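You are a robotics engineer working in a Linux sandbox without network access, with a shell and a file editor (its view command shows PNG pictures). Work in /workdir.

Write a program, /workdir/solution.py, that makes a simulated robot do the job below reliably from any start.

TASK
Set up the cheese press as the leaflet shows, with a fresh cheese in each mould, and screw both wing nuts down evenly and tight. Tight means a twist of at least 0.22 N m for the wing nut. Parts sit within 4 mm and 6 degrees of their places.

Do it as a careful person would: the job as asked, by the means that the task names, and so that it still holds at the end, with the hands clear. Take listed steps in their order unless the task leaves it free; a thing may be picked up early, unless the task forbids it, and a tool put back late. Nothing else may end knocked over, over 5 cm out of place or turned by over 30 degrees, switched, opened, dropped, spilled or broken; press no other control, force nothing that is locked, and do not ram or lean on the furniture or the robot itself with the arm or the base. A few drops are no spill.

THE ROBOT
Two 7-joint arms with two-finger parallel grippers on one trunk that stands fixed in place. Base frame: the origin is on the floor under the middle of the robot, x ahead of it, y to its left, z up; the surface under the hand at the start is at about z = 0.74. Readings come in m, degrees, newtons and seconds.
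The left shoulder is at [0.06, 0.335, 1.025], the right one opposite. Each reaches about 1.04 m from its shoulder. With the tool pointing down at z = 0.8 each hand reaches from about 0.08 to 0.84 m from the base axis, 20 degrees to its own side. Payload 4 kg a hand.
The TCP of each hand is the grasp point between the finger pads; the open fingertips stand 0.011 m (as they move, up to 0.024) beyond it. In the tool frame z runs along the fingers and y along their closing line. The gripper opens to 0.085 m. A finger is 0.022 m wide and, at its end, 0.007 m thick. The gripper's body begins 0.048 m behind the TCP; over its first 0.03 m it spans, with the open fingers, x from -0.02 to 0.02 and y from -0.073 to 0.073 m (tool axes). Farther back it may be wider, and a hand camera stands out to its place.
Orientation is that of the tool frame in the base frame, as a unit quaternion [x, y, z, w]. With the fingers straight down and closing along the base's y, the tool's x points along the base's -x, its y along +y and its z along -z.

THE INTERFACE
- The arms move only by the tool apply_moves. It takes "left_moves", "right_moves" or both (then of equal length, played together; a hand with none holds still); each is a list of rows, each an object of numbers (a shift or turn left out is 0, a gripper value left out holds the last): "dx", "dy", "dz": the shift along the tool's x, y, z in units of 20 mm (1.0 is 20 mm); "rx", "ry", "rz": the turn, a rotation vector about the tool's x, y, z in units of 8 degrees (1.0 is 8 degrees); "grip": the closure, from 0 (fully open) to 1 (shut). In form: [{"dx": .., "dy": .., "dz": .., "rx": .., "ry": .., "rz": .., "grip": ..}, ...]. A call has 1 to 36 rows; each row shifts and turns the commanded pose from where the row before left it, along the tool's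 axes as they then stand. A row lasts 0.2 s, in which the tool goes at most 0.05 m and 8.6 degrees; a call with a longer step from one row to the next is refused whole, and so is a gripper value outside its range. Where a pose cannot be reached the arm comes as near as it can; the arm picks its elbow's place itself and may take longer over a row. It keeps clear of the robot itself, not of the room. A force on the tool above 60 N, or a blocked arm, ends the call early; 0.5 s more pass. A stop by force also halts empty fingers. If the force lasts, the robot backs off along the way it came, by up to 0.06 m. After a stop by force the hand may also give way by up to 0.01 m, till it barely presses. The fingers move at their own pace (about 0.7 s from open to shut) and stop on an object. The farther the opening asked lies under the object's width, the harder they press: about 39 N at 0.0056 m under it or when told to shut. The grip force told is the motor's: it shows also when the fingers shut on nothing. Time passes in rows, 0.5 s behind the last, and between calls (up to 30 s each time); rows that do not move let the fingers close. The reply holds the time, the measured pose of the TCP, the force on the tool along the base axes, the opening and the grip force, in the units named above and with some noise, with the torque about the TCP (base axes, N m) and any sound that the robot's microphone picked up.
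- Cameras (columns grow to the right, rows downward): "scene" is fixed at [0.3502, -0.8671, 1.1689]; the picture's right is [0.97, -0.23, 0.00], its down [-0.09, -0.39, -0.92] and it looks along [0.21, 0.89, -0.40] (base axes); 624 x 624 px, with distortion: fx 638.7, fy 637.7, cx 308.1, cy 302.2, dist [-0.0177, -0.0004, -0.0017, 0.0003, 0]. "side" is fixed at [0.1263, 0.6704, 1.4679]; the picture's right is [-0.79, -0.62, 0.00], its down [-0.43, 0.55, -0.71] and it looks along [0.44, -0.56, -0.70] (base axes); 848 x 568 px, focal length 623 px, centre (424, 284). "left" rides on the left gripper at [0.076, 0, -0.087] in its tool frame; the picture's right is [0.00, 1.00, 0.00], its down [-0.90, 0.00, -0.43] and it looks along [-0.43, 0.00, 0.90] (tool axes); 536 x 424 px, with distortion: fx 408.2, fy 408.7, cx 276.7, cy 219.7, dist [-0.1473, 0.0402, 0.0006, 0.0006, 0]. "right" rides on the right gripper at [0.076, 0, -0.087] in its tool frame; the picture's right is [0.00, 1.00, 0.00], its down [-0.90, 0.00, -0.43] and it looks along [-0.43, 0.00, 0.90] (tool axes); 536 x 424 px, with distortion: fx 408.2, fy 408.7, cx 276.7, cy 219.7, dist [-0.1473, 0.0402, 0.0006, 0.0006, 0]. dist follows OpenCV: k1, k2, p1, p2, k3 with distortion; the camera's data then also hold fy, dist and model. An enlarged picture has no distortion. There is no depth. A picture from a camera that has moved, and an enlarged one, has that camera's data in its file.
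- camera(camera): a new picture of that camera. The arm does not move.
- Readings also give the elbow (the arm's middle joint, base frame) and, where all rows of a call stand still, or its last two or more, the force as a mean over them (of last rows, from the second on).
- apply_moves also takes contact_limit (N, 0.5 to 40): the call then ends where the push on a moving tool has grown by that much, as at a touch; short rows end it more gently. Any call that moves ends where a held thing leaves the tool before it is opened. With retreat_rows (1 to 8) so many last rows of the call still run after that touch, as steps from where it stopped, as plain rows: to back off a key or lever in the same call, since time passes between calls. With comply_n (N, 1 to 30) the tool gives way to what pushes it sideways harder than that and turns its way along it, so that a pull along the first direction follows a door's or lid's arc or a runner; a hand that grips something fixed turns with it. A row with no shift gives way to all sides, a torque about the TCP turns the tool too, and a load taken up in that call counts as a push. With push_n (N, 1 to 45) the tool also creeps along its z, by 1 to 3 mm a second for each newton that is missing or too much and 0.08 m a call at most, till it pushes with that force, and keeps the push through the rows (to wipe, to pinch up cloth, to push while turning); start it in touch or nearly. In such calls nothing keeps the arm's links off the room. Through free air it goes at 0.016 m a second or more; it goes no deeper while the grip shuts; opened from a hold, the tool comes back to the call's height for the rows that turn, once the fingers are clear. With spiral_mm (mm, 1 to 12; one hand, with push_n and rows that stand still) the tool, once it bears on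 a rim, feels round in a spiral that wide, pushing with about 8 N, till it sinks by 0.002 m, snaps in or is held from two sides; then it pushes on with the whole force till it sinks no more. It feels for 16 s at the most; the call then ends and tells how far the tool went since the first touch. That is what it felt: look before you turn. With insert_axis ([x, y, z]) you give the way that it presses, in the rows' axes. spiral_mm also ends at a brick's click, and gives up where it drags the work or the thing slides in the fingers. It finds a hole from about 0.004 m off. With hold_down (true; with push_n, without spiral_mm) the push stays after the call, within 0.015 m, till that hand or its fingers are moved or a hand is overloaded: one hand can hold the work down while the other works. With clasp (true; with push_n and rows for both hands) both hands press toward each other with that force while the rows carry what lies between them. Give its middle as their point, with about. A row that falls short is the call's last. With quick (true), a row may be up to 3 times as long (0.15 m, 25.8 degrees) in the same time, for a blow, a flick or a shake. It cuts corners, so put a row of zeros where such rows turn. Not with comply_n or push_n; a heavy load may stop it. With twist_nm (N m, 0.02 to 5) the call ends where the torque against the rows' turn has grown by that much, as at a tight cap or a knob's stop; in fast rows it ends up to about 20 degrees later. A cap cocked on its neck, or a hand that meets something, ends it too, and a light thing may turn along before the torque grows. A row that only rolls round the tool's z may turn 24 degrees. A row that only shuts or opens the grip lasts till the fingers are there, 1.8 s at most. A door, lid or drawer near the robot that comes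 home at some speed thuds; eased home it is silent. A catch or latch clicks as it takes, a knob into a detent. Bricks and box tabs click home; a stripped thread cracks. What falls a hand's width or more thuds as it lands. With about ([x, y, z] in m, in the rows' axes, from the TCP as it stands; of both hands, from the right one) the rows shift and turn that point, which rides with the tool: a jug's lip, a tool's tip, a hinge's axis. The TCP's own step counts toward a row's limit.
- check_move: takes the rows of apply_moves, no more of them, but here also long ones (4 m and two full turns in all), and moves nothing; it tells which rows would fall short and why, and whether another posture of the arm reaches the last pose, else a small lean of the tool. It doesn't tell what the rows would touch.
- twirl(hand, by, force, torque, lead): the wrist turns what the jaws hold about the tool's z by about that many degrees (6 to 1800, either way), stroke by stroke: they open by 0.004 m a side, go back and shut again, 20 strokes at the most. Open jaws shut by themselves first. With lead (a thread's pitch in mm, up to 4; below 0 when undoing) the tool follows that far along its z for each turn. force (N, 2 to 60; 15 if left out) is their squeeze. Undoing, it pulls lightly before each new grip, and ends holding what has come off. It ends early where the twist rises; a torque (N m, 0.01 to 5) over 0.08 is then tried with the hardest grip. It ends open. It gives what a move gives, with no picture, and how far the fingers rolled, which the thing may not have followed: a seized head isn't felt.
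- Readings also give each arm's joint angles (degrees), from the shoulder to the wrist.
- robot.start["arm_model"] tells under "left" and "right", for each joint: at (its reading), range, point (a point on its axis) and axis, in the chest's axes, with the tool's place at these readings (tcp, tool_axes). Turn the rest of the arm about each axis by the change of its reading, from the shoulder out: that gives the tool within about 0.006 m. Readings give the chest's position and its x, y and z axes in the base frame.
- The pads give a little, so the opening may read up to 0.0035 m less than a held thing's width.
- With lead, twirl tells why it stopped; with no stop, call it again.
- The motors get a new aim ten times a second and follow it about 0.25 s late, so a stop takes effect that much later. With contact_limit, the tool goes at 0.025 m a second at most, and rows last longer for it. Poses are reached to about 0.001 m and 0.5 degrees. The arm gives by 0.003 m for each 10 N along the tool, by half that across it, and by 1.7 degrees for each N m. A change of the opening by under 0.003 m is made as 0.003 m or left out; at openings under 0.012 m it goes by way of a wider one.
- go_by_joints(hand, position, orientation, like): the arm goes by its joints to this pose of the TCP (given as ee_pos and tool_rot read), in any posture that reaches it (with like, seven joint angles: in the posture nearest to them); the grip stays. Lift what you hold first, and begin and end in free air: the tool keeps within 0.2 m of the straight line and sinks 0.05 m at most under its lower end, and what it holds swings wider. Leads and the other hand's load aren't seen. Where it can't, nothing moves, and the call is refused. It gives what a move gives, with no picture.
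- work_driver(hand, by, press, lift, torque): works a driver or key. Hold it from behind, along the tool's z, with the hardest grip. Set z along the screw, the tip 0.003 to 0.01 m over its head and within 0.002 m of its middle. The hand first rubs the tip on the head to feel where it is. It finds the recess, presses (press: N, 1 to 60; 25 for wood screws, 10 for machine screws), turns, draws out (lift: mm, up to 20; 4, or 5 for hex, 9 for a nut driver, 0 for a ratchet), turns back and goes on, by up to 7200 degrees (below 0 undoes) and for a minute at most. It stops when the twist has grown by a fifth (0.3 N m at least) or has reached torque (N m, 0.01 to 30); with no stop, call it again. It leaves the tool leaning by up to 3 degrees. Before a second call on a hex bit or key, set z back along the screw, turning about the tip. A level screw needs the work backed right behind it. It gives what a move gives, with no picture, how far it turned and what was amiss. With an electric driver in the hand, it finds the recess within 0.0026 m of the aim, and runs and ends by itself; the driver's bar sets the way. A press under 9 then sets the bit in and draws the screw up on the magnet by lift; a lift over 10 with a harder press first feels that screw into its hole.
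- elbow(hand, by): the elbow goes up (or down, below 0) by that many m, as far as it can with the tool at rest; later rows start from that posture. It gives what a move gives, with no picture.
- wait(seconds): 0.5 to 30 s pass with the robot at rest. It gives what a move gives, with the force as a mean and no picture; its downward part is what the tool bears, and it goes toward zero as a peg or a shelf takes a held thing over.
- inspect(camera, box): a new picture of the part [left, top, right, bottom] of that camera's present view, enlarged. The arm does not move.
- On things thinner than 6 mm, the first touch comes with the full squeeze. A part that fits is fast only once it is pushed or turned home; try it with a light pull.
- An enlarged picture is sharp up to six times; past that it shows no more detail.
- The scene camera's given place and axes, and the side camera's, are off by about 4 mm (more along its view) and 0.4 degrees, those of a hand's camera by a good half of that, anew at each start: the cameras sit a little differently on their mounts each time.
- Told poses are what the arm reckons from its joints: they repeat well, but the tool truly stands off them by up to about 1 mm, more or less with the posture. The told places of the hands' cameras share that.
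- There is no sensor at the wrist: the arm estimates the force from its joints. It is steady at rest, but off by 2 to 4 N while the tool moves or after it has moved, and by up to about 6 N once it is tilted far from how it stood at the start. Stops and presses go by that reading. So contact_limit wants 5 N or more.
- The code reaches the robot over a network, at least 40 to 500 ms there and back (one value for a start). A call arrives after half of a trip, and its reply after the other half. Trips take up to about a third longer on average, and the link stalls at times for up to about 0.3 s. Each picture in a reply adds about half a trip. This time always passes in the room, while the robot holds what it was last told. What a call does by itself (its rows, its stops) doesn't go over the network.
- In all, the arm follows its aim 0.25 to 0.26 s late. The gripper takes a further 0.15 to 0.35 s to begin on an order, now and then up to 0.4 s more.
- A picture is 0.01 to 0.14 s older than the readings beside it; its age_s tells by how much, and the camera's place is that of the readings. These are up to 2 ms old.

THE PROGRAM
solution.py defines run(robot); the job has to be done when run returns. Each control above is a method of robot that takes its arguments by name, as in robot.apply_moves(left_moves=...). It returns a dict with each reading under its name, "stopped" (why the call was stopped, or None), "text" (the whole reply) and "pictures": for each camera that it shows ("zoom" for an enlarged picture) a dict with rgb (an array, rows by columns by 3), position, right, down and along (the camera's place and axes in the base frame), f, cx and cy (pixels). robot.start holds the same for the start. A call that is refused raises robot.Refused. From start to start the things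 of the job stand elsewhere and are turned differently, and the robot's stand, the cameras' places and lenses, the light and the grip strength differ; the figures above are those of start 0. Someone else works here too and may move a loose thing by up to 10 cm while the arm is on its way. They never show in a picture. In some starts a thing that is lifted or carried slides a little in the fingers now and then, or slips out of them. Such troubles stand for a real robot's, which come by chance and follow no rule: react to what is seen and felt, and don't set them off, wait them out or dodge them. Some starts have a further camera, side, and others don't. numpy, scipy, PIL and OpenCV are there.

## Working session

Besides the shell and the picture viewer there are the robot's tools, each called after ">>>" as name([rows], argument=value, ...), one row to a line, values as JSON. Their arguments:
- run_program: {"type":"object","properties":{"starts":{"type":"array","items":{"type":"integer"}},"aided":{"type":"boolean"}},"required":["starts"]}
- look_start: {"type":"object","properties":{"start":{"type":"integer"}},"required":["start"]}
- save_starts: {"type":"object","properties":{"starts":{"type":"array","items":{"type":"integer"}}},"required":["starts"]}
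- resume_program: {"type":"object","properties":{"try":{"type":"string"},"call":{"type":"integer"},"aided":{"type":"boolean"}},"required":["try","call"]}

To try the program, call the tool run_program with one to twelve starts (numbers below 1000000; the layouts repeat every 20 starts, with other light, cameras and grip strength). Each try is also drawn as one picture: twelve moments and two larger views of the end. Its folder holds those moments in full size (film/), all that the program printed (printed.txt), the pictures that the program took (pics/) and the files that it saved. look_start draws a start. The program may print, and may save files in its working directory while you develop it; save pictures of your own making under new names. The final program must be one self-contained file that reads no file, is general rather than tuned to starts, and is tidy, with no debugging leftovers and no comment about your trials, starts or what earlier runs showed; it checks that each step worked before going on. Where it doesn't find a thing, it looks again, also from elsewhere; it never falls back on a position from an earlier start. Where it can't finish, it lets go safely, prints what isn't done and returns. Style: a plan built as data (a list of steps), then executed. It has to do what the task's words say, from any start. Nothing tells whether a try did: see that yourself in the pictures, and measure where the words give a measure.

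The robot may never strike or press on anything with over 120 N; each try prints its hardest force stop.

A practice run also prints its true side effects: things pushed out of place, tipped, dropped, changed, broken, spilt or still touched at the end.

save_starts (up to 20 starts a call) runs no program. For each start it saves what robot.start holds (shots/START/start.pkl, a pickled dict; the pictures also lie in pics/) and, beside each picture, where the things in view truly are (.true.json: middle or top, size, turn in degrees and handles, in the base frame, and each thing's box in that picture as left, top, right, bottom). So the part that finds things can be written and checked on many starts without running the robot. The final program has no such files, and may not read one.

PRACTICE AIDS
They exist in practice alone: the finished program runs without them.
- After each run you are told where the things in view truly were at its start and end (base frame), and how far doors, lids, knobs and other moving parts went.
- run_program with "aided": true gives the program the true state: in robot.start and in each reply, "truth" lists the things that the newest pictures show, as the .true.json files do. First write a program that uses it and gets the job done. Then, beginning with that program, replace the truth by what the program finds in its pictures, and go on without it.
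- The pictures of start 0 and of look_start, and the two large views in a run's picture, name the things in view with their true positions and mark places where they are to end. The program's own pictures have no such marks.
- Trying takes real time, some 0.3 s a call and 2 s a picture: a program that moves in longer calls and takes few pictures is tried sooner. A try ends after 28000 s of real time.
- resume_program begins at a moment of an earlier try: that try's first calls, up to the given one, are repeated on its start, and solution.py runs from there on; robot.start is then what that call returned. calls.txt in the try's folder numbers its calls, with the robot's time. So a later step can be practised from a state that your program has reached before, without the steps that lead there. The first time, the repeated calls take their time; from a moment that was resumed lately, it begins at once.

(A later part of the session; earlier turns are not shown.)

>>> run_program(starts=[105,112,113,114,115,116,117,118,119,120,121,122])

```text
start 105: the program ran to its end; ended at 1743 s after 653 calls; force stops 0; side effects: none; picture: runs/044_start105/film.png
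truly, at the start (base frame, m): cheese press base middle [0.558, -0.029, 0.819], turned -92.0 degrees; whey pan middle [0.388, 0.141, 0.75], turned -89.0 degrees; draining board middle [0.383, -0.117, 0.758], turned -75.0 degrees; cheese mould middle [0.548, 0.17, 0.765], turned 96.0 degrees; fresh cheese middle [0.64, 0.201, 0.762], turned 85.0 degrees; follower middle [0.433, 0.381, 0.755], turned -46.0 degrees; pusher block middle [0.398, -0.399, 0.755], turned -44.0 degrees; washer middle [0.409, -0.257, 0.759], turned -105.0 degrees; cheese mould middle [0.348, 0.289, 0.765], turned -84.0 degrees; fresh cheese middle [0.506, 0.279, 0.762], turned 66.0 degrees; follower middle [0.594, 0.352, 0.755], turned 125.0 degrees; pusher block middle [0.513, -0.327, 0.755], turned 165.0 degrees; washer middle [0.396, -0.305, 0.759], turned -105.0 degrees; crossbar middle [0.653, -0.361, 0.75], turned 56.0 degrees; wing nut middle [0.316, -0.293, 0.749], turned -77.0 degrees; wing nut middle [0.359, -0.489, 0.749], turned 79.0 degrees
truly, at the end (base frame, m): cheese press base middle [0.557, -0.029, 0.819], turned -93.0 degrees; whey pan middle [0.557, -0.028, 0.775], turned -91.0 degrees; draining board middle [0.557, -0.028, 0.787], turned -91.0 degrees; cheese mould middle [0.555, -0.074, 0.802], turned 50.0 degrees; fresh cheese middle [0.555, -0.074, 0.799], turned 55.0 degrees; follower middle [0.56, 0.018, 0.837], turned -15.0 degrees; pusher block middle [0.56, 0.018, 0.848], turned 0.0 degrees; washer middle [0.552, -0.143, 0.885], turned -108.0 degrees; cheese mould middle [0.559, 0.018, 0.802], turned -146.0 degrees; fresh cheese middle [0.559, 0.017, 0.799], turned 36.0 degrees; follower middle [0.555, -0.073, 0.837], turned 80.0 degrees; pusher block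 middle [0.555, -0.072, 0.848], turned -150.0 degrees; washer middle [0.563, 0.087, 0.885], turned -68.0 degrees; crossbar middle [0.558, -0.028, 0.873], turned 88.0 degrees; wing nut middle [0.562, 0.086, 0.899], turned -35.0 degrees; wing nut middle [0.552, -0.143, 0.898], turned 44.0 degrees
fit the draining board: the draining board slipped out of the fingers
fit the right mould: the mould is not where it was
fit the left wing nut: the fingers shut to 31.2 mm on the wing nut
twist at the nuts: 0.23 N m, 0.34 N m
twist at the nuts: 0.58 N m, 0.60 N m
The press is set up and both wing nuts are tight.

start 112: the program ran to its end; ended at 1472 s after 660 calls; force stops 0; side effects: none; picture: runs/044_start112/film.png
truly, at the start (base frame, m): cheese press base middle [0.62, -0.03, 0.819], turned -90.0 degrees; whey pan middle [0.464, 0.071, 0.75], turned -85.0 degrees; draining board middle [0.454, -0.137, 0.758], turned -80.0 degrees; cheese mould middle [0.465, 0.233, 0.765], turned -165.0 degrees; fresh cheese middle [0.644, 0.266, 0.762], turned 10.0 degrees; follower middle [0.587, 0.188, 0.755], turned -14.0 degrees; pusher block middle [0.587, -0.416, 0.755], turned -102.0 degrees; washer middle [0.598, -0.277, 0.759], turned -110.0 degrees; cheese mould middle [0.452, 0.349, 0.765], turned -102.0 degrees; fresh cheese middle [0.764, 0.363, 0.762], turned 33.0 degrees; follower middle [0.759, -0.063, 0.755], turned -136.0 degrees; pusher block middle [0.42, -0.343, 0.755], turned 115.0 degrees; washer middle [0.581, -0.324, 0.759], turned -110.0 degrees; crossbar middle [0.858, -0.287, 0.75], turned 178.0 degrees; wing nut middle [0.625, -0.475, 0.749], turned -169.0 degrees; wing nut middle [0.511, -0.323, 0.749], turned -80.0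 degrees
truly, at the end (base frame, m): cheese press base middle [0.62, -0.03, 0.819], turned -90.0 degrees; whey pan middle [0.619, -0.031, 0.775], turned -90.0 degrees; draining board middle [0.619, -0.032, 0.787], turned -90.0 degrees; cheese mould middle [0.618, -0.079, 0.802], turned 148.0 degrees; fresh cheese middle [0.617, -0.079, 0.799], turned -65.0 degrees; follower middle [0.619, -0.078, 0.837], turned -78.0 degrees; pusher block middle [0.621, 0.013, 0.848], turned -56.0 degrees; washer middle [0.62, 0.085, 0.885], turned -82.0 degrees; cheese mould middle [0.62, 0.013, 0.802], turned -117.0 degrees; fresh cheese middle [0.619, 0.014, 0.799], turned 18.0 degrees; follower middle [0.621, 0.013, 0.837], turned -93.0 degrees; pusher block middle [0.62, -0.078, 0.848], turned 160.0 degrees; washer middle [0.62, -0.145, 0.885], turned -97.0 degrees; crossbar middle [0.621, -0.03, 0.873], turned 90.0 degrees; wing nut middle [0.62, -0.145, 0.899], turned -113.0 degrees; wing nut middle [0.62, 0.085, 0.899], turned -8.0 degrees
run the right wing nut down: the fingers do not get astride the wing nut
twist at the nuts: 0.23 N m, 0.59 N m
twist at the nuts: 0.67 N m, 0.69 N m
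The press is set up and both wing nuts are tight.

start 113: the program ran to its end; ended at 1434 s after 584 calls; force stops 0; side effects: none; picture: runs/044_start113/film.png
truly, at the start (base frame, m): cheese press base middle [0.615, 0.049, 0.819], turned -90.0 degrees; whey pan middle [0.447, 0.128, 0.75], turned -88.0 degrees; draining board middle [0.447, -0.106, 0.758], turned -96.0 degrees; cheese mould middle [0.736, 0.399, 0.765], turned -167.0 degrees; fresh cheese middle [0.544, 0.279, 0.762], turned 57.0 degrees; follower middle [0.655, 0.289, 0.755], turned 101.0 degrees; pusher block middle [0.452, -0.409, 0.755], turned 58.0 degrees; washer middle [0.57, -0.188, 0.759], turned -75.0 degrees; cheese mould middle [0.465, 0.371, 0.765], turned 175.0 degrees; fresh cheese middle [0.761, 0.192, 0.762], turned -80.0 degrees; follower middle [0.571, 0.425, 0.755], turned 126.0 degrees; pusher block middle [0.671, -0.139, 0.755], turned 56.0 degrees; washer middle [0.583, -0.236, 0.759], turned -75.0 degrees; crossbar middle [0.753, -0.042, 0.75], turned -91.0 degrees; wing nut middle [0.493, -0.314, 0.749], turned -98.0 degrees; wing nut middle [0.7, -0.261, 0.749], turned -33.0 degrees
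truly, at the end (base frame, m): cheese press base middle [0.614, 0.05, 0.819], turned -90.0 degrees; whey pan middle [0.615, 0.048, 0.775], turned -90.0 degrees; draining board middle [0.616, 0.048, 0.787], turned -90.0 degrees; cheese mould middle [0.617, 0.093, 0.802], turned -134.0 degrees; fresh cheese middle [0.617, 0.003, 0.799], turned 13.0 degrees; follower middle [0.616, 0.003, 0.837], turned 57.0 degrees; pusher block middle [0.618, 0.093, 0.848], turned 164.0 degrees; washer middle [0.616, 0.164, 0.885], turned -67.0 degrees; cheese mould middle [0.617, 0.002, 0.802], turned 115.0 degrees; fresh cheese middle [0.616, 0.093, 0.799], turned -123.0 degrees; follower middle [0.618, 0.093, 0.837], turned 174.0 degrees; pusher block middle [0.616, 0.003, 0.848], turned 88.0 degrees; washer middle [0.614, -0.065, 0.885], turned -38.0 degrees; crossbar middle [0.616, 0.049, 0.873], turned -90.0 degrees; wing nut middle [0.615, 0.165, 0.899], turned 5.0 degrees; wing nut middle [0.614, -0.065, 0.898], turned -163.0 degrees
twist at the nuts: 0.29 N m, 0.29 N m
twist at the nuts: 0.74 N m, 0.45 N m
The press is set up and both wing nuts are tight.

start 114: the program ran to its end; ended at 1449 s after 615 calls; force stops 0; side effects: none; picture: runs/044_start114/film.png
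truly, at the start (base frame, m): cheese press base middle [0.611, -0.036, 0.819], turned -88.0 degrees; whey pan middle [0.45, 0.108, 0.75], turned -100.0 degrees; draining board middle [0.457, -0.122, 0.758], turned -86.0 degrees; cheese mould middle [0.569, 0.187, 0.765], turned 65.0 degrees; fresh cheese middle [0.57, 0.403, 0.762], turned -108.0 degrees; follower middle [0.689, 0.203, 0.755], turned 2.0 degrees; pusher block middle [0.746, -0.349, 0.755], turned -58.0 degrees; washer middle [0.57, -0.241, 0.759], turned -105.0 degrees; cheese mould middle [0.441, 0.347, 0.765], turned -56.0 degrees; fresh cheese middle [0.536, 0.285, 0.762], turned 173.0 degrees; follower middle [0.704, 0.346, 0.755], turned 151.0 degrees; pusher block middle [0.648, -0.397, 0.755], turned 52.0 degrees; washer middle [0.557, -0.29, 0.759], turned -105.0 degrees; crossbar middle [0.743, -0.144, 0.75], turned 96.0 degrees; wing nut middle [0.455, -0.298, 0.749], turned -19.0 degrees; wing nut middle [0.821, -0.189, 0.749], turned 103.0 degrees
truly, at the end (base frame, m): cheese press base middle [0.611, -0.036, 0.819], turned -88.0 degrees; whey pan middle [0.611, -0.037, 0.775], turned -89.0 degrees; draining board middle [0.612, -0.037, 0.787], turned -88.0 degrees; cheese mould middle [0.614, -0.083, 0.802], turned 21.0 degrees; fresh cheese middle [0.613, 0.009, 0.799], turned -104.0 degrees; follower middle [0.612, 0.008, 0.837], turned -11.0 degrees; pusher block middle [0.611, 0.008, 0.848], turned -27.0 degrees; washer middle [0.608, 0.078, 0.885], turned -65.0 degrees; cheese mould middle [0.612, 0.009, 0.802], turned -114.0 degrees; fresh cheese middle [0.616, -0.083, 0.799], turned 99.0 degrees; follower middle [0.614, -0.084, 0.837], turned 71.0 degrees; pusher block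 middle [0.614, -0.083, 0.848], turned 93.0 degrees; washer middle [0.616, -0.152, 0.885], turned -98.0 degrees; crossbar middle [0.612, -0.037, 0.873], turned -88.0 degrees; wing nut middle [0.615, -0.151, 0.899], turned -125.0 degrees; wing nut middle [0.607, 0.078, 0.899], turned 155.0 degrees
fit the right follower: the follower is not where it was
fit the crossbar: the crossbar stays 7.3 mm above its place
fit the crossbar: the crossbar stays 5.7 mm above its place
twist at the nuts: 0.48 N m, 0.23 N m
twist at the nuts: 0.69 N m, 0.72 N m
The press is set up and both wing nuts are tight.

start 115: the program ran to its end; ended at 1612 s after 648 calls; force stops 0; side effects: none; picture: runs/044_start115/film.png
truly, at the start (base frame, m): cheese press base middle [0.57, 0.02, 0.819], turned -90.0 degrees; whey pan middle [0.41, 0.103, 0.75], turned -92.0 degrees; draining board middle [0.395, -0.222, 0.758], turned -111.0 degrees; cheese mould middle [0.408, 0.313, 0.765], turned 173.0 degrees; fresh cheese middle [0.626, 0.261, 0.762], turned -139.0 degrees; follower middle [0.711, 0.155, 0.755], turned 102.0 degrees; pusher block middle [0.53, -0.268, 0.755], turned -81.0 degrees; washer middle [0.614, -0.234, 0.759], turned -80.0 degrees; cheese mould middle [0.507, 0.399, 0.765], turned -109.0 degrees; fresh cheese middle [0.367, 0.404, 0.762], turned -151.0 degrees; follower middle [0.688, 0.397, 0.755], turned 49.0 degrees; pusher block middle [0.487, -0.367, 0.755], turned -69.0 degrees; washer middle [0.623, -0.283, 0.759], turned -80.0 degrees; crossbar middle [0.752, -0.312, 0.75], turned -91.0 degrees; wing nut middle [0.706, -0.125, 0.749], turned -3.0 degrees; wing nut middle [0.432, -0.453, 0.749], turned 103.0 degrees
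truly, at the end (base frame, m): cheese press base middle [0.567, 0.02, 0.819], turned -91.0 degrees; whey pan middle [0.567, 0.02, 0.775], turned -91.0 degrees; draining board middle [0.567, 0.02, 0.787], turned -91.0 degrees; cheese mould middle [0.566, -0.025, 0.802], turned 111.0 degrees; fresh cheese middle [0.567, -0.024, 0.799], turned 175.0 degrees; follower middle [0.567, -0.025, 0.837], turned 101.0 degrees; pusher block middle [0.569, 0.065, 0.848], turned -51.0 degrees; washer middle [0.57, 0.134, 0.885], turned -7.0 degrees; cheese mould middle [0.568, 0.066, 0.802], turned -78.0 degrees; fresh cheese middle [0.569, 0.067, 0.799], turned -121.0 degrees; follower middle [0.568, 0.066, 0.837], turned 64.0 degrees; pusher block middle [0.567, -0.025, 0.848], turned -25.0 degrees; washer middle [0.566, -0.095, 0.885], turned -41.0 degrees; crossbar middle [0.568, 0.02, 0.873], turned 89.0 degrees; wing nut middle [0.565, -0.095, 0.898], turned -166.0 degrees; wing nut middle [0.569, 0.135, 0.899], turned 2.0 degrees
fit the draining board: the draining board slipped out of the fingers
fit the draining board: the draining board slipped out of the fingers
fit the left wing nut: the wing nut slipped out of the fingers
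twist at the nuts: 0.48 N m, 0.36 N m
twist at the nuts: 0.67 N m, 0.68 N m
The press is set up and both wing nuts are tight.

start 116: the program ran to its end; ended at 1439 s after 588 calls; force stops 0; side effects: none; picture: runs/044_start116/film.png
truly, at the start (base frame, m): cheese press base middle [0.519, 0.002, 0.819], turned -95.0 degrees; whey pan middle [0.359, 0.103, 0.75], turned -89.0 degrees; draining board middle [0.37, -0.09, 0.758], turned -90.0 degrees; cheese mould middle [0.318, 0.291, 0.765], turned -81.0 degrees; fresh cheese middle [0.47, 0.414, 0.762], turned -119.0 degrees; follower middle [0.614, 0.239, 0.755], turned -121.0 degrees; pusher block middle [0.447, -0.229, 0.755], turned -144.0 degrees; washer middle [0.547, -0.22, 0.759], turned -67.0 degrees; cheese mould middle [0.366, 0.379, 0.765], turned 105.0 degrees; fresh cheese middle [0.41, 0.269, 0.762], turned -101.0 degrees; follower middle [0.589, 0.354, 0.755], turned -21.0 degrees; pusher block middle [0.459, -0.386, 0.755], turned -151.0 degrees; washer middle [0.566, -0.266, 0.759], turned -67.0 degrees; crossbar middle [0.658, -0.305, 0.75], turned 88.0 degrees; wing nut middle [0.379, -0.456, 0.749], turned -125.0 degrees; wing nut middle [0.682, -0.125, 0.749], turned -51.0 degrees
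truly, at the end (base frame, m): cheese press base middle [0.518, 0.003, 0.819], turned -94.0 degrees; whey pan middle [0.519, 0.002, 0.775], turned -95.0 degrees; draining board middle [0.52, 0.003, 0.787], turned -94.0 degrees; cheese mould middle [0.523, 0.048, 0.802], turned -129.0 degrees; fresh cheese middle [0.523, 0.049, 0.799], turned -92.0 degrees; follower middle [0.524, 0.048, 0.837], turned -139.0 degrees; pusher block middle [0.516, -0.041, 0.848], turned -117.0 degrees; washer middle [0.527, 0.117, 0.885], turned -15.0 degrees; cheese mould middle [0.516, -0.043, 0.802], turned 39.0 degrees; fresh cheese middle [0.517, -0.043, 0.799], turned -133.0 degrees; follower middle [0.517, -0.042, 0.837], turned -67.0 degrees; pusher block middle [0.523, 0.048, 0.848], turned -109.0 degrees; washer middle [0.51, -0.112, 0.885], turned -45.0 degrees; crossbar middle [0.518, 0.004, 0.873], turned 85.0 degrees; wing nut middle [0.527, 0.118, 0.899], turned 148.0 degrees; wing nut middle [0.509, -0.112, 0.899], turned -110.0 degrees
fit the crossbar: the crossbar stays 5.9 mm above its place
fit the crossbar: the crossbar stays 6.4 mm above its place
twist at the nuts: 0.50 N m, 0.55 N m
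twist at the nuts: 0.91 N m, 0.56 N m
The press is set up and both wing nuts are tight.

start 117: the program ran to its end; ended at 1315 s after 564 calls; force stops 0; side effects: none; picture: runs/044_start117/film.png
truly, at the start (base frame, m): cheese press base middle [0.469, -0.013, 0.819], turned -91.0 degrees; whey pan middle [0.312, 0.056, 0.75], turned -85.0 degrees; draining board middle [0.298, -0.161, 0.758], turned -97.0 degrees; cheese mould middle [0.48, 0.307, 0.765], turned 82.0 degrees; fresh cheese middle [0.343, 0.256, 0.762], turned -57.0 degrees; follower middle [0.431, 0.396, 0.755], turned -1.0 degrees; pusher block middle [0.402, -0.389, 0.755], turned 97.0 degrees; washer middle [0.425, -0.209, 0.759], turned -82.0 degrees; cheese mould middle [0.356, 0.391, 0.765], turned 94.0 degrees; fresh cheese middle [0.562, 0.206, 0.762], turned -130.0 degrees; follower middle [0.241, 0.313, 0.755], turned -129.0 degrees; pusher block middle [0.279, -0.463, 0.755], turned 36.0 degrees; washer middle [0.432, -0.259, 0.759], turned -82.0 degrees; crossbar middle [0.583, -0.347, 0.75], turned -77.0 degrees; wing nut middle [0.323, -0.355, 0.749], turned 78.0 degrees; wing nut middle [0.494, -0.387, 0.749], turned 139.0 degrees
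truly, at the end (base frame, m): cheese press base middle [0.468, -0.013, 0.819], turned -90.0 degrees; whey pan middle [0.468, -0.014, 0.775], turned -90.0 degrees; draining board middle [0.468, -0.013, 0.787], turned -90.0 degrees; cheese mould middle [0.467, -0.059, 0.802], turned 51.0 degrees; fresh cheese middle [0.466, 0.032, 0.799], turned -72.0 degrees; follower middle [0.466, -0.058, 0.837], turned 29.0 degrees; pusher block middle [0.467, -0.057, 0.848], turned 156.0 degrees; washer middle [0.469, 0.102, 0.885], turned 21.0 degrees; cheese mould middle [0.467, 0.033, 0.802], turned 93.0 degrees; fresh cheese middle [0.468, -0.059, 0.799], turned -161.0 degrees; follower middle [0.467, 0.033, 0.837], turned 171.0 degrees; pusher block middle [0.468, 0.034, 0.848], turned 96.0 degrees; washer middle [0.468, -0.128, 0.885], turned -83.0 degrees; crossbar middle [0.468, -0.013, 0.873], turned 90.0 degrees; wing nut middle [0.468, 0.102, 0.899], turned 146.0 degrees; wing nut middle [0.467, -0.128, 0.899], turned 90.0 degrees
twist at the nuts: 0.41 N m, 0.71 N m
twist at the nuts: 0.51 N m, 0.63 N m
The press is set up and both wing nuts are tight.

start 118: the program ran to its end; ended at 1394 s after 581 calls; force stops 0; side effects: none; picture: runs/044_start118/film.png
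truly, at the start (base frame, m): cheese press base middle [0.697, 0.06, 0.819], turned 109.0 degrees; whey pan middle [0.516, 0.045, 0.75], turned -87.0 degrees; draining board middle [0.511, -0.173, 0.758], turned -99.0 degrees; cheese mould middle [0.467, 0.277, 0.765], turned 154.0 degrees; fresh cheese middle [0.725, 0.374, 0.762], turned -69.0 degrees; follower middle [0.641, 0.387, 0.755], turned 163.0 degrees; pusher block middle [0.543, -0.369, 0.755], turned -25.0 degrees; washer middle [0.754, -0.157, 0.759], turned -126.0 degrees; cheese mould middle [0.591, 0.291, 0.765], turned 129.0 degrees; fresh cheese middle [0.494, 0.383, 0.762], turned 1.0 degrees; follower middle [0.72, 0.275, 0.755], turned -35.0 degrees; pusher block middle [0.544, -0.46, 0.755], turned 151.0 degrees; washer middle [0.724, -0.198, 0.759], turned -126.0 degrees; crossbar middle [0.761, -0.397, 0.75], turned 82.0 degrees; wing nut middle [0.855, -0.226, 0.749], turned -105.0 degrees; wing nut middle [0.648, -0.393, 0.749], turned 53.0 degrees
truly, at the end (base frame, m): cheese press base middle [0.697, 0.059, 0.819], turned 109.0 degrees; whey pan middle [0.697, 0.059, 0.775], turned -71.0 degrees; draining board middle [0.696, 0.058, 0.787], turned -71.0 degrees; cheese mould middle [0.682, 0.101, 0.802], turned 127.0 degrees; fresh cheese middle [0.71, 0.015, 0.799], turned 116.0 degrees; follower middle [0.683, 0.101, 0.837], turned -44.0 degrees; pusher block middle [0.683, 0.101, 0.848], turned 38.0 degrees; washer middle [0.659, 0.168, 0.885], turned -108.0 degrees; cheese mould middle [0.711, 0.015, 0.802], turned 104.0 degrees; fresh cheese middle [0.682, 0.102, 0.799], turned 169.0 degrees; follower middle [0.712, 0.015, 0.837], turned -79.0 degrees; pusher block middle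 [0.712, 0.015, 0.848], turned -177.0 degrees; washer middle [0.735, -0.048, 0.885], turned -138.0 degrees; crossbar middle [0.698, 0.059, 0.873], turned -71.0 degrees; wing nut middle [0.735, -0.049, 0.899], turned 133.0 degrees; wing nut middle [0.659, 0.168, 0.899], turned -170.0 degrees
twist at the nuts: 0.60 N m, 0.50 N m
twist at the nuts: 1.24 N m, 0.59 N m
The press is set up and both wing nuts are tight.

start 119: the program ran to its end; ended at 1374 s after 595 calls; force stops 0; side effects: none; picture: runs/044_start119/film.png
truly, at the start (base frame, m): cheese press base middle [0.512, 0.06, 0.819], turned -92.0 degrees; whey pan middle [0.343, 0.154, 0.75], turned -89.0 degrees; draining board middle [0.37, -0.04, 0.758], turned -90.0 degrees; cheese mould middle [0.333, 0.337, 0.765], turned 63.0 degrees; fresh cheese middle [0.425, 0.414, 0.762], turned 165.0 degrees; follower middle [0.648, 0.044, 0.755], turned -138.0 degrees; pusher block middle [0.309, -0.167, 0.755], turned -174.0 degrees; washer middle [0.467, -0.18, 0.759], turned -95.0 degrees; cheese mould middle [0.639, 0.268, 0.765], turned 160.0 degrees; fresh cheese middle [0.662, 0.367, 0.762], turned 164.0 degrees; follower middle [0.443, 0.498, 0.755], turned -16.0 degrees; pusher block middle [0.538, -0.132, 0.755], turned 144.0 degrees; washer middle [0.462, -0.23, 0.759], turned -95.0 degrees; crossbar middle [0.683, -0.21, 0.75], turned -81.0 degrees; wing nut middle [0.373, -0.3, 0.749], turned -147.0 degrees; wing nut middle [0.523, -0.406, 0.749], turned -51.0 degrees
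truly, at the end (base frame, m): cheese press base middle [0.512, 0.06, 0.819], turned -92.0 degrees; whey pan middle [0.513, 0.059, 0.775], turned -92.0 degrees; draining board middle [0.513, 0.06, 0.787], turned -92.0 degrees; cheese mould middle [0.514, 0.104, 0.802], turned -1.0 degrees; fresh cheese middle [0.511, 0.014, 0.799], turned 99.0 degrees; follower middle [0.511, 0.015, 0.837], turned -156.0 degrees; pusher block middle [0.515, 0.104, 0.848], turned -146.0 degrees; washer middle [0.518, 0.175, 0.885], turned -74.0 degrees; cheese mould middle [0.511, 0.014, 0.802], turned 98.0 degrees; fresh cheese middle [0.514, 0.104, 0.799], turned 133.0 degrees; follower middle [0.514, 0.103, 0.837], turned 26.0 degrees; pusher block middle [0.511, 0.015, 0.848], turned 157.0 degrees; washer middle [0.508, -0.055, 0.885], turned -84.0 degrees; crossbar middle [0.514, 0.061, 0.873], turned -92.0 degrees; wing nut middle [0.508, -0.055, 0.898], turned -109.0 degrees; wing nut middle [0.517, 0.175, 0.899], turned 152.0 degrees
twist at the nuts: 0.41 N m, 0.31 N m
twist at the nuts: 0.63 N m, 0.64 N m
The press is set up and both wing nuts are tight.

start 120: the program ran to its end; ended at 1427 s after 620 calls; force stops 0; side effects: none; picture: runs/044_start120/film.png
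truly, at the start (base frame, m): cheese press base middle [0.609, 0.029, 0.819], turned -89.0 degrees; whey pan middle [0.471, 0.118, 0.75], turned -93.0 degrees; draining board middle [0.448, -0.094, 0.758], turned -96.0 degrees; cheese mould middle [0.457, 0.278, 0.765], turned -74.0 degrees; fresh cheese middle [0.504, 0.411, 0.762], turned -9.0 degrees; follower middle [0.749, 0.202, 0.755], turned -89.0 degrees; pusher block middle [0.7, -0.249, 0.755], turned 70.0 degrees; washer middle [0.609, -0.221, 0.759], turned -87.0 degrees; cheese mould middle [0.598, 0.394, 0.765], turned -21.0 degrees; fresh cheese middle [0.583, 0.232, 0.762], turned -120.0 degrees; follower middle [0.429, 0.428, 0.755], turned 78.0 degrees; pusher block middle [0.534, -0.27, 0.755], turned -80.0 degrees; washer middle [0.611, -0.271, 0.759], turned -87.0 degrees; crossbar middle [0.751, -0.016, 0.75], turned 90.0 degrees; wing nut middle [0.715, -0.353, 0.749], turned 65.0 degrees; wing nut middle [0.536, -0.405, 0.749], turned 165.0 degrees
truly, at the end (base frame, m): cheese press base middle [0.608, 0.029, 0.819], turned -89.0 degrees; whey pan middle [0.609, 0.029, 0.775], turned -89.0 degrees; draining board middle [0.608, 0.029, 0.787], turned -89.0 degrees; cheese mould middle [0.607, 0.074, 0.802], turned -117.0 degrees; fresh cheese middle [0.609, 0.074, 0.799], turned 7.0 degrees; follower middle [0.609, -0.016, 0.837], turned -101.0 degrees; pusher block middle [0.607, 0.076, 0.848], turned 87.0 degrees; washer middle [0.607, 0.144, 0.885], turned 4.0 degrees; cheese mould middle [0.609, -0.017, 0.802], turned -79.0 degrees; fresh cheese middle [0.61, -0.017, 0.799], turned -133.0 degrees; follower middle [0.607, 0.075, 0.837], turned 110.0 degrees; pusher block middle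 [0.609, -0.016, 0.848], turned -50.0 degrees; washer middle [0.611, -0.086, 0.885], turned -84.0 degrees; crossbar middle [0.609, 0.029, 0.873], turned 91.0 degrees; wing nut middle [0.606, 0.144, 0.899], turned -174.0 degrees; wing nut middle [0.61, -0.086, 0.898], turned 15.0 degrees
fit the whey pan: the whey pan slipped out of the fingers
fit the right follower: the follower stays 3.2 mm above its place
fit the right wing nut: the wing nut slipped out of the fingers
twist at the nuts: 0.50 N m, 0.36 N m
twist at the nuts: 0.60 N m, 0.48 N m
The press is set up and both wing nuts are tight.

start 121: the program ran to its end; ended at 1323 s after 547 calls; force stops 0; side effects: none; picture: runs/044_start121/film.png
truly, at the start (base frame, m): cheese press base middle [0.53, 0.068, 0.819], turned -88.0 degrees; whey pan middle [0.386, 0.237, 0.75], turned -89.0 degrees; draining board middle [0.36, -0.175, 0.758], turned 111.0 degrees; cheese mould middle [0.535, 0.297, 0.765], turned 172.0 degrees; fresh cheese middle [0.353, 0.468, 0.762], turned -154.0 degrees; follower middle [0.622, 0.306, 0.755], turned 160.0 degrees; pusher block middle [0.348, 0.058, 0.755], turned 130.0 degrees; washer middle [0.502, -0.131, 0.759], turned -80.0 degrees; cheese mould middle [0.668, 0.486, 0.765], turned -96.0 degrees; fresh cheese middle [0.444, 0.475, 0.762], turned -6.0 degrees; follower middle [0.488, 0.384, 0.755], turned -58.0 degrees; pusher block middle [0.648, -0.148, 0.755], turned 125.0 degrees; washer middle [0.511, -0.18, 0.759], turned -80.0 degrees; crossbar middle [0.74, -0.198, 0.75], turned 78.0 degrees; wing nut middle [0.566, -0.297, 0.749], turned 13.0 degrees; wing nut middle [0.486, -0.354, 0.749], turned -54.0 degrees
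truly, at the end (base frame, m): cheese press base middle [0.529, 0.069, 0.819], turned -87.0 degrees; whey pan middle [0.529, 0.069, 0.775], turned 93.0 degrees; draining board middle [0.529, 0.069, 0.787], turned 93.0 degrees; cheese mould middle [0.531, 0.024, 0.802], turned 111.0 degrees; fresh cheese middle [0.524, 0.114, 0.799], turned -153.0 degrees; follower middle [0.531, 0.024, 0.837], turned 119.0 degrees; pusher block middle [0.531, 0.025, 0.848], turned 133.0 degrees; washer middle [0.525, 0.184, 0.885], turned 10.0 degrees; cheese mould middle [0.525, 0.114, 0.802], turned -63.0 degrees; fresh cheese middle [0.531, 0.024, 0.799], turned 3.0 degrees; follower middle [0.526, 0.115, 0.837], turned -86.0 degrees; pusher block middle [0.527, 0.115, 0.848], turned 154.0 degrees; washer middle [0.535, -0.046, 0.885], turned -79.0 degrees; crossbar middle [0.53, 0.068, 0.873], turned -88.0 degrees; wing nut middle [0.534, -0.046, 0.899], turned 87.0 degrees; wing nut middle [0.524, 0.183, 0.899], turned 159.0 degrees
twist at the nuts: 0.27 N m, 0.61 N m
twist at the nuts: 0.49 N m, 0.55 N m
The press is set up and both wing nuts are tight.

start 122: the program ran to its end; ended at 1241 s after 560 calls; force stops 0; side effects: none; picture: runs/044_start122/film.png
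truly, at the start (base frame, m): cheese press base middle [0.474, -0.035, 0.819], turned -96.0 degrees; whey pan middle [0.299, 0.045, 0.75], turned -90.0 degrees; draining board middle [0.307, -0.166, 0.758], turned 89.0 degrees; cheese mould middle [0.311, 0.257, 0.765], turned -106.0 degrees; fresh cheese middle [0.393, 0.357, 0.762], turned 109.0 degrees; follower middle [0.489, 0.19, 0.755], turned 48.0 degrees; pusher block middle [0.474, -0.408, 0.755], turned -87.0 degrees; washer middle [0.527, -0.241, 0.759], turned -113.0 degrees; cheese mould middle [0.276, 0.362, 0.765], turned 90.0 degrees; fresh cheese middle [0.407, 0.279, 0.762], turned 85.0 degrees; follower middle [0.552, 0.284, 0.755], turned 106.0 degrees; pusher block middle [0.36, -0.302, 0.755], turned -19.0 degrees; washer middle [0.507, -0.287, 0.759], turned -113.0 degrees; crossbar middle [0.613, -0.092, 0.75], turned -95.0 degrees; wing nut middle [0.283, -0.335, 0.749], turned 80.0 degrees; wing nut middle [0.397, -0.415, 0.749], turned 42.0 degrees
truly, at the end (base frame, m): cheese press base middle [0.474, -0.036, 0.819], turned -97.0 degrees; whey pan middle [0.474, -0.038, 0.775], turned -97.0 degrees; draining board middle [0.474, -0.037, 0.787], turned 83.0 degrees; cheese mould middle [0.469, -0.082, 0.802], turned -129.0 degrees; fresh cheese middle [0.48, 0.01, 0.799], turned 103.0 degrees; follower middle [0.47, -0.082, 0.837], turned 11.0 degrees; pusher block middle [0.47, -0.082, 0.848], turned -35.0 degrees; washer middle [0.489, 0.078, 0.885], turned -85.0 degrees; cheese mould middle [0.48, 0.009, 0.802], turned 84.0 degrees; fresh cheese middle [0.468, -0.081, 0.799], turned 49.0 degrees; follower middle [0.48, 0.009, 0.837], turned 68.0 degrees; pusher block middle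 [0.48, 0.009, 0.848], turned 19.0 degrees; washer middle [0.461, -0.15, 0.885], turned -94.0 degrees; crossbar middle [0.475, -0.036, 0.873], turned -97.0 degrees; wing nut middle [0.461, -0.151, 0.899], turned 73.0 degrees; wing nut middle [0.488, 0.078, 0.899], turned 155.0 degrees
twist at the nuts: 0.33 N m, 0.32 N m
twist at the nuts: 0.66 N m, 0.71 N m
The press is set up and both wing nuts are tight.
```

```bash
cd /workdir; diff -r src src_044 && echo same; ls runs | tail -13
```

```text
same
043_start111
044_start105
044_start112
044_start113
044_start114
044_start115
044_start116
044_start117
044_start118
044_start119
044_start120
044_start121
044_start122
```

View /workdir/runs/044_start115/film.png

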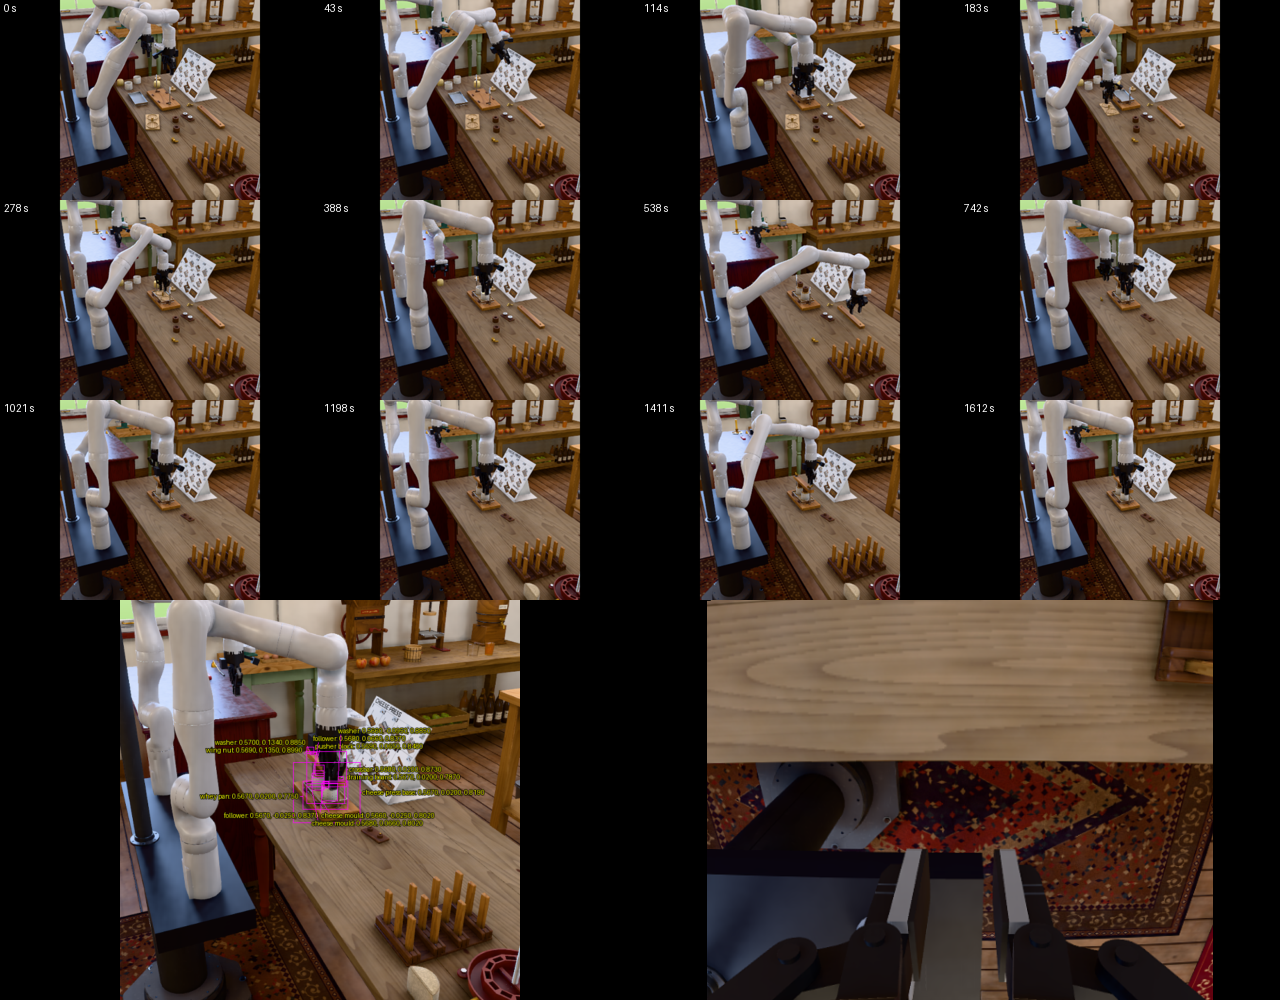

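```bash
cd /workdir; ls runs/044_start113 | grep -v state_; ls runs/044_start113/film | head -30; cat dev/eo.py
```

```text
calls.txt
film
film.png
fits.pkl
joints.txt
log.txt
pics
printed.txt
solution.py
00_0s.png
01_43s.png
02_118s.png
03_175s.png
04_257s.png
05_356s.png
06_446s.png
07_620s.png
08_853s.png
09_1056s.png
10_1241s.png
11_1434s.png
exec(open('/workdir/dev/fits.py').read())
import re
def rawfits(run):
    f=open(f'/workdir/runs/{run}/fits.pkl','rb'); out=[]
    while True:
        try: d=_loads(pickle.load(f),globals())
        except EOFError: break
        k=[k for k in list(KIND.values())+[ROD_END] if k.shape is d['shape']]; d['kind']=k[0] if k else None; d['n']=d['pic'][0]; out.append(d)
    return out
runs=sorted(r.split('/')[-1] for a in sys.argv[1:] for r in glob.glob(f'/workdir/runs/{a}*'))
for run in runs:
    F=rawfits(run); log=open(f'/workdir/runs/{run}/log.txt').read().split('\n'); out=[]; n=None
    for l in log:
        m=re.search(r'#(\d+) ',l)
        if m: n=int(m[1])
        m=re.search(r'DONE (\d+)',l)
        if m and 1<=int(m[1])<=10:
            i=int(m[1]); seat=PLAN[i].details[0]
            B=[d for d in F if d['kind'] is BASE and d['truth']]; b=min(B,key=lambda d:abs(d['n']-n))['truth']
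            tb=likest(BASE,truepose(b),Pose(R=spin(Z,90)))
            t=[d for d in F if d['n']==n and d['kind'] is seat.kind][-1]['truth']
            off=(tb.local(np.array(t['centre']))-seat.side*.046*X)[:2]*1000
            out.append('%s(%4.1f %4.1f)'%(seat.kind.name[:3],*off)+('%4.1f'%wrap(t['yaw']-b['yaw'],180) if seat.kind.period else ''))
    print(run[9:].rjust(3),*out)
# Notes (cheese press)
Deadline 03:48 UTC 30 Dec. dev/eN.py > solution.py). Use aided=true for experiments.
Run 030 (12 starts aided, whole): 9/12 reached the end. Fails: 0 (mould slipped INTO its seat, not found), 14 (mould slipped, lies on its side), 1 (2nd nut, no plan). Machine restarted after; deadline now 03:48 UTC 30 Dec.
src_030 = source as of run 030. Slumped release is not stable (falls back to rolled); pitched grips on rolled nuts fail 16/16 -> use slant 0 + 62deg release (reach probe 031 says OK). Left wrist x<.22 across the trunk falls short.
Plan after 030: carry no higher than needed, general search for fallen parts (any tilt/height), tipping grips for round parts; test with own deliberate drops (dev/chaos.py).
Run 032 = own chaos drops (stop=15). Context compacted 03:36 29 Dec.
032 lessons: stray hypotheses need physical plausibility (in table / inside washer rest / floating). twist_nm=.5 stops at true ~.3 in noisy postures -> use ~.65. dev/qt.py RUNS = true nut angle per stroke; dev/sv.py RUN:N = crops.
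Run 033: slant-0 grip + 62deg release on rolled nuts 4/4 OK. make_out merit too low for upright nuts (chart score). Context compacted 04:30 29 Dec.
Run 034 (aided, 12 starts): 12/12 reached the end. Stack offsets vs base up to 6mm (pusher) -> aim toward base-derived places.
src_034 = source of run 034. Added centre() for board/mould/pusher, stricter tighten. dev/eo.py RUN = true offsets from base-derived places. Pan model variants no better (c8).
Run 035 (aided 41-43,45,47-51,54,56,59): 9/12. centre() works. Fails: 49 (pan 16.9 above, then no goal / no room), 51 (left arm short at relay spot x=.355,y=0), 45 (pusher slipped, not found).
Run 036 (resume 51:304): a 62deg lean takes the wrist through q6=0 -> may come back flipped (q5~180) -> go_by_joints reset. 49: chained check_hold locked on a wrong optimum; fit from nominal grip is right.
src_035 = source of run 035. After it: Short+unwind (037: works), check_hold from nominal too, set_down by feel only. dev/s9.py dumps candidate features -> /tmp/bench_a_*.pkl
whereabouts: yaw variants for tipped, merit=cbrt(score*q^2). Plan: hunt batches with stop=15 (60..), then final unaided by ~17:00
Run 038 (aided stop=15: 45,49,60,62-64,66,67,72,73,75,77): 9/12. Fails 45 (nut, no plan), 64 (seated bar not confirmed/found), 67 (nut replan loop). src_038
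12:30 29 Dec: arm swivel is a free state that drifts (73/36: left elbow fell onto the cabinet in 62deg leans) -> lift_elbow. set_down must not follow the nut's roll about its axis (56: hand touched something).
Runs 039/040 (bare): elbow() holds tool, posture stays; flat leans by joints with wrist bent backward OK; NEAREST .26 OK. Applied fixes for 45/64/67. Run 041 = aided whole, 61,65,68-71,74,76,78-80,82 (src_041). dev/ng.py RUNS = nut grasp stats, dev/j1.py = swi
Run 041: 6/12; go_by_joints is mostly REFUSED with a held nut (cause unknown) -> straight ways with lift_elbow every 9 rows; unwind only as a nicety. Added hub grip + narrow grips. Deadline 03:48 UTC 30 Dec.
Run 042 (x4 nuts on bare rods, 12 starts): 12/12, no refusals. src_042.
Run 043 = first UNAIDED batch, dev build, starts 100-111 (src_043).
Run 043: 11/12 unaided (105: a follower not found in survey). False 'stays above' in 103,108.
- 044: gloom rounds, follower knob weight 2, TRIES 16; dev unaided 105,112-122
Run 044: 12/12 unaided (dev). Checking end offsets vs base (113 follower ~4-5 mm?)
```

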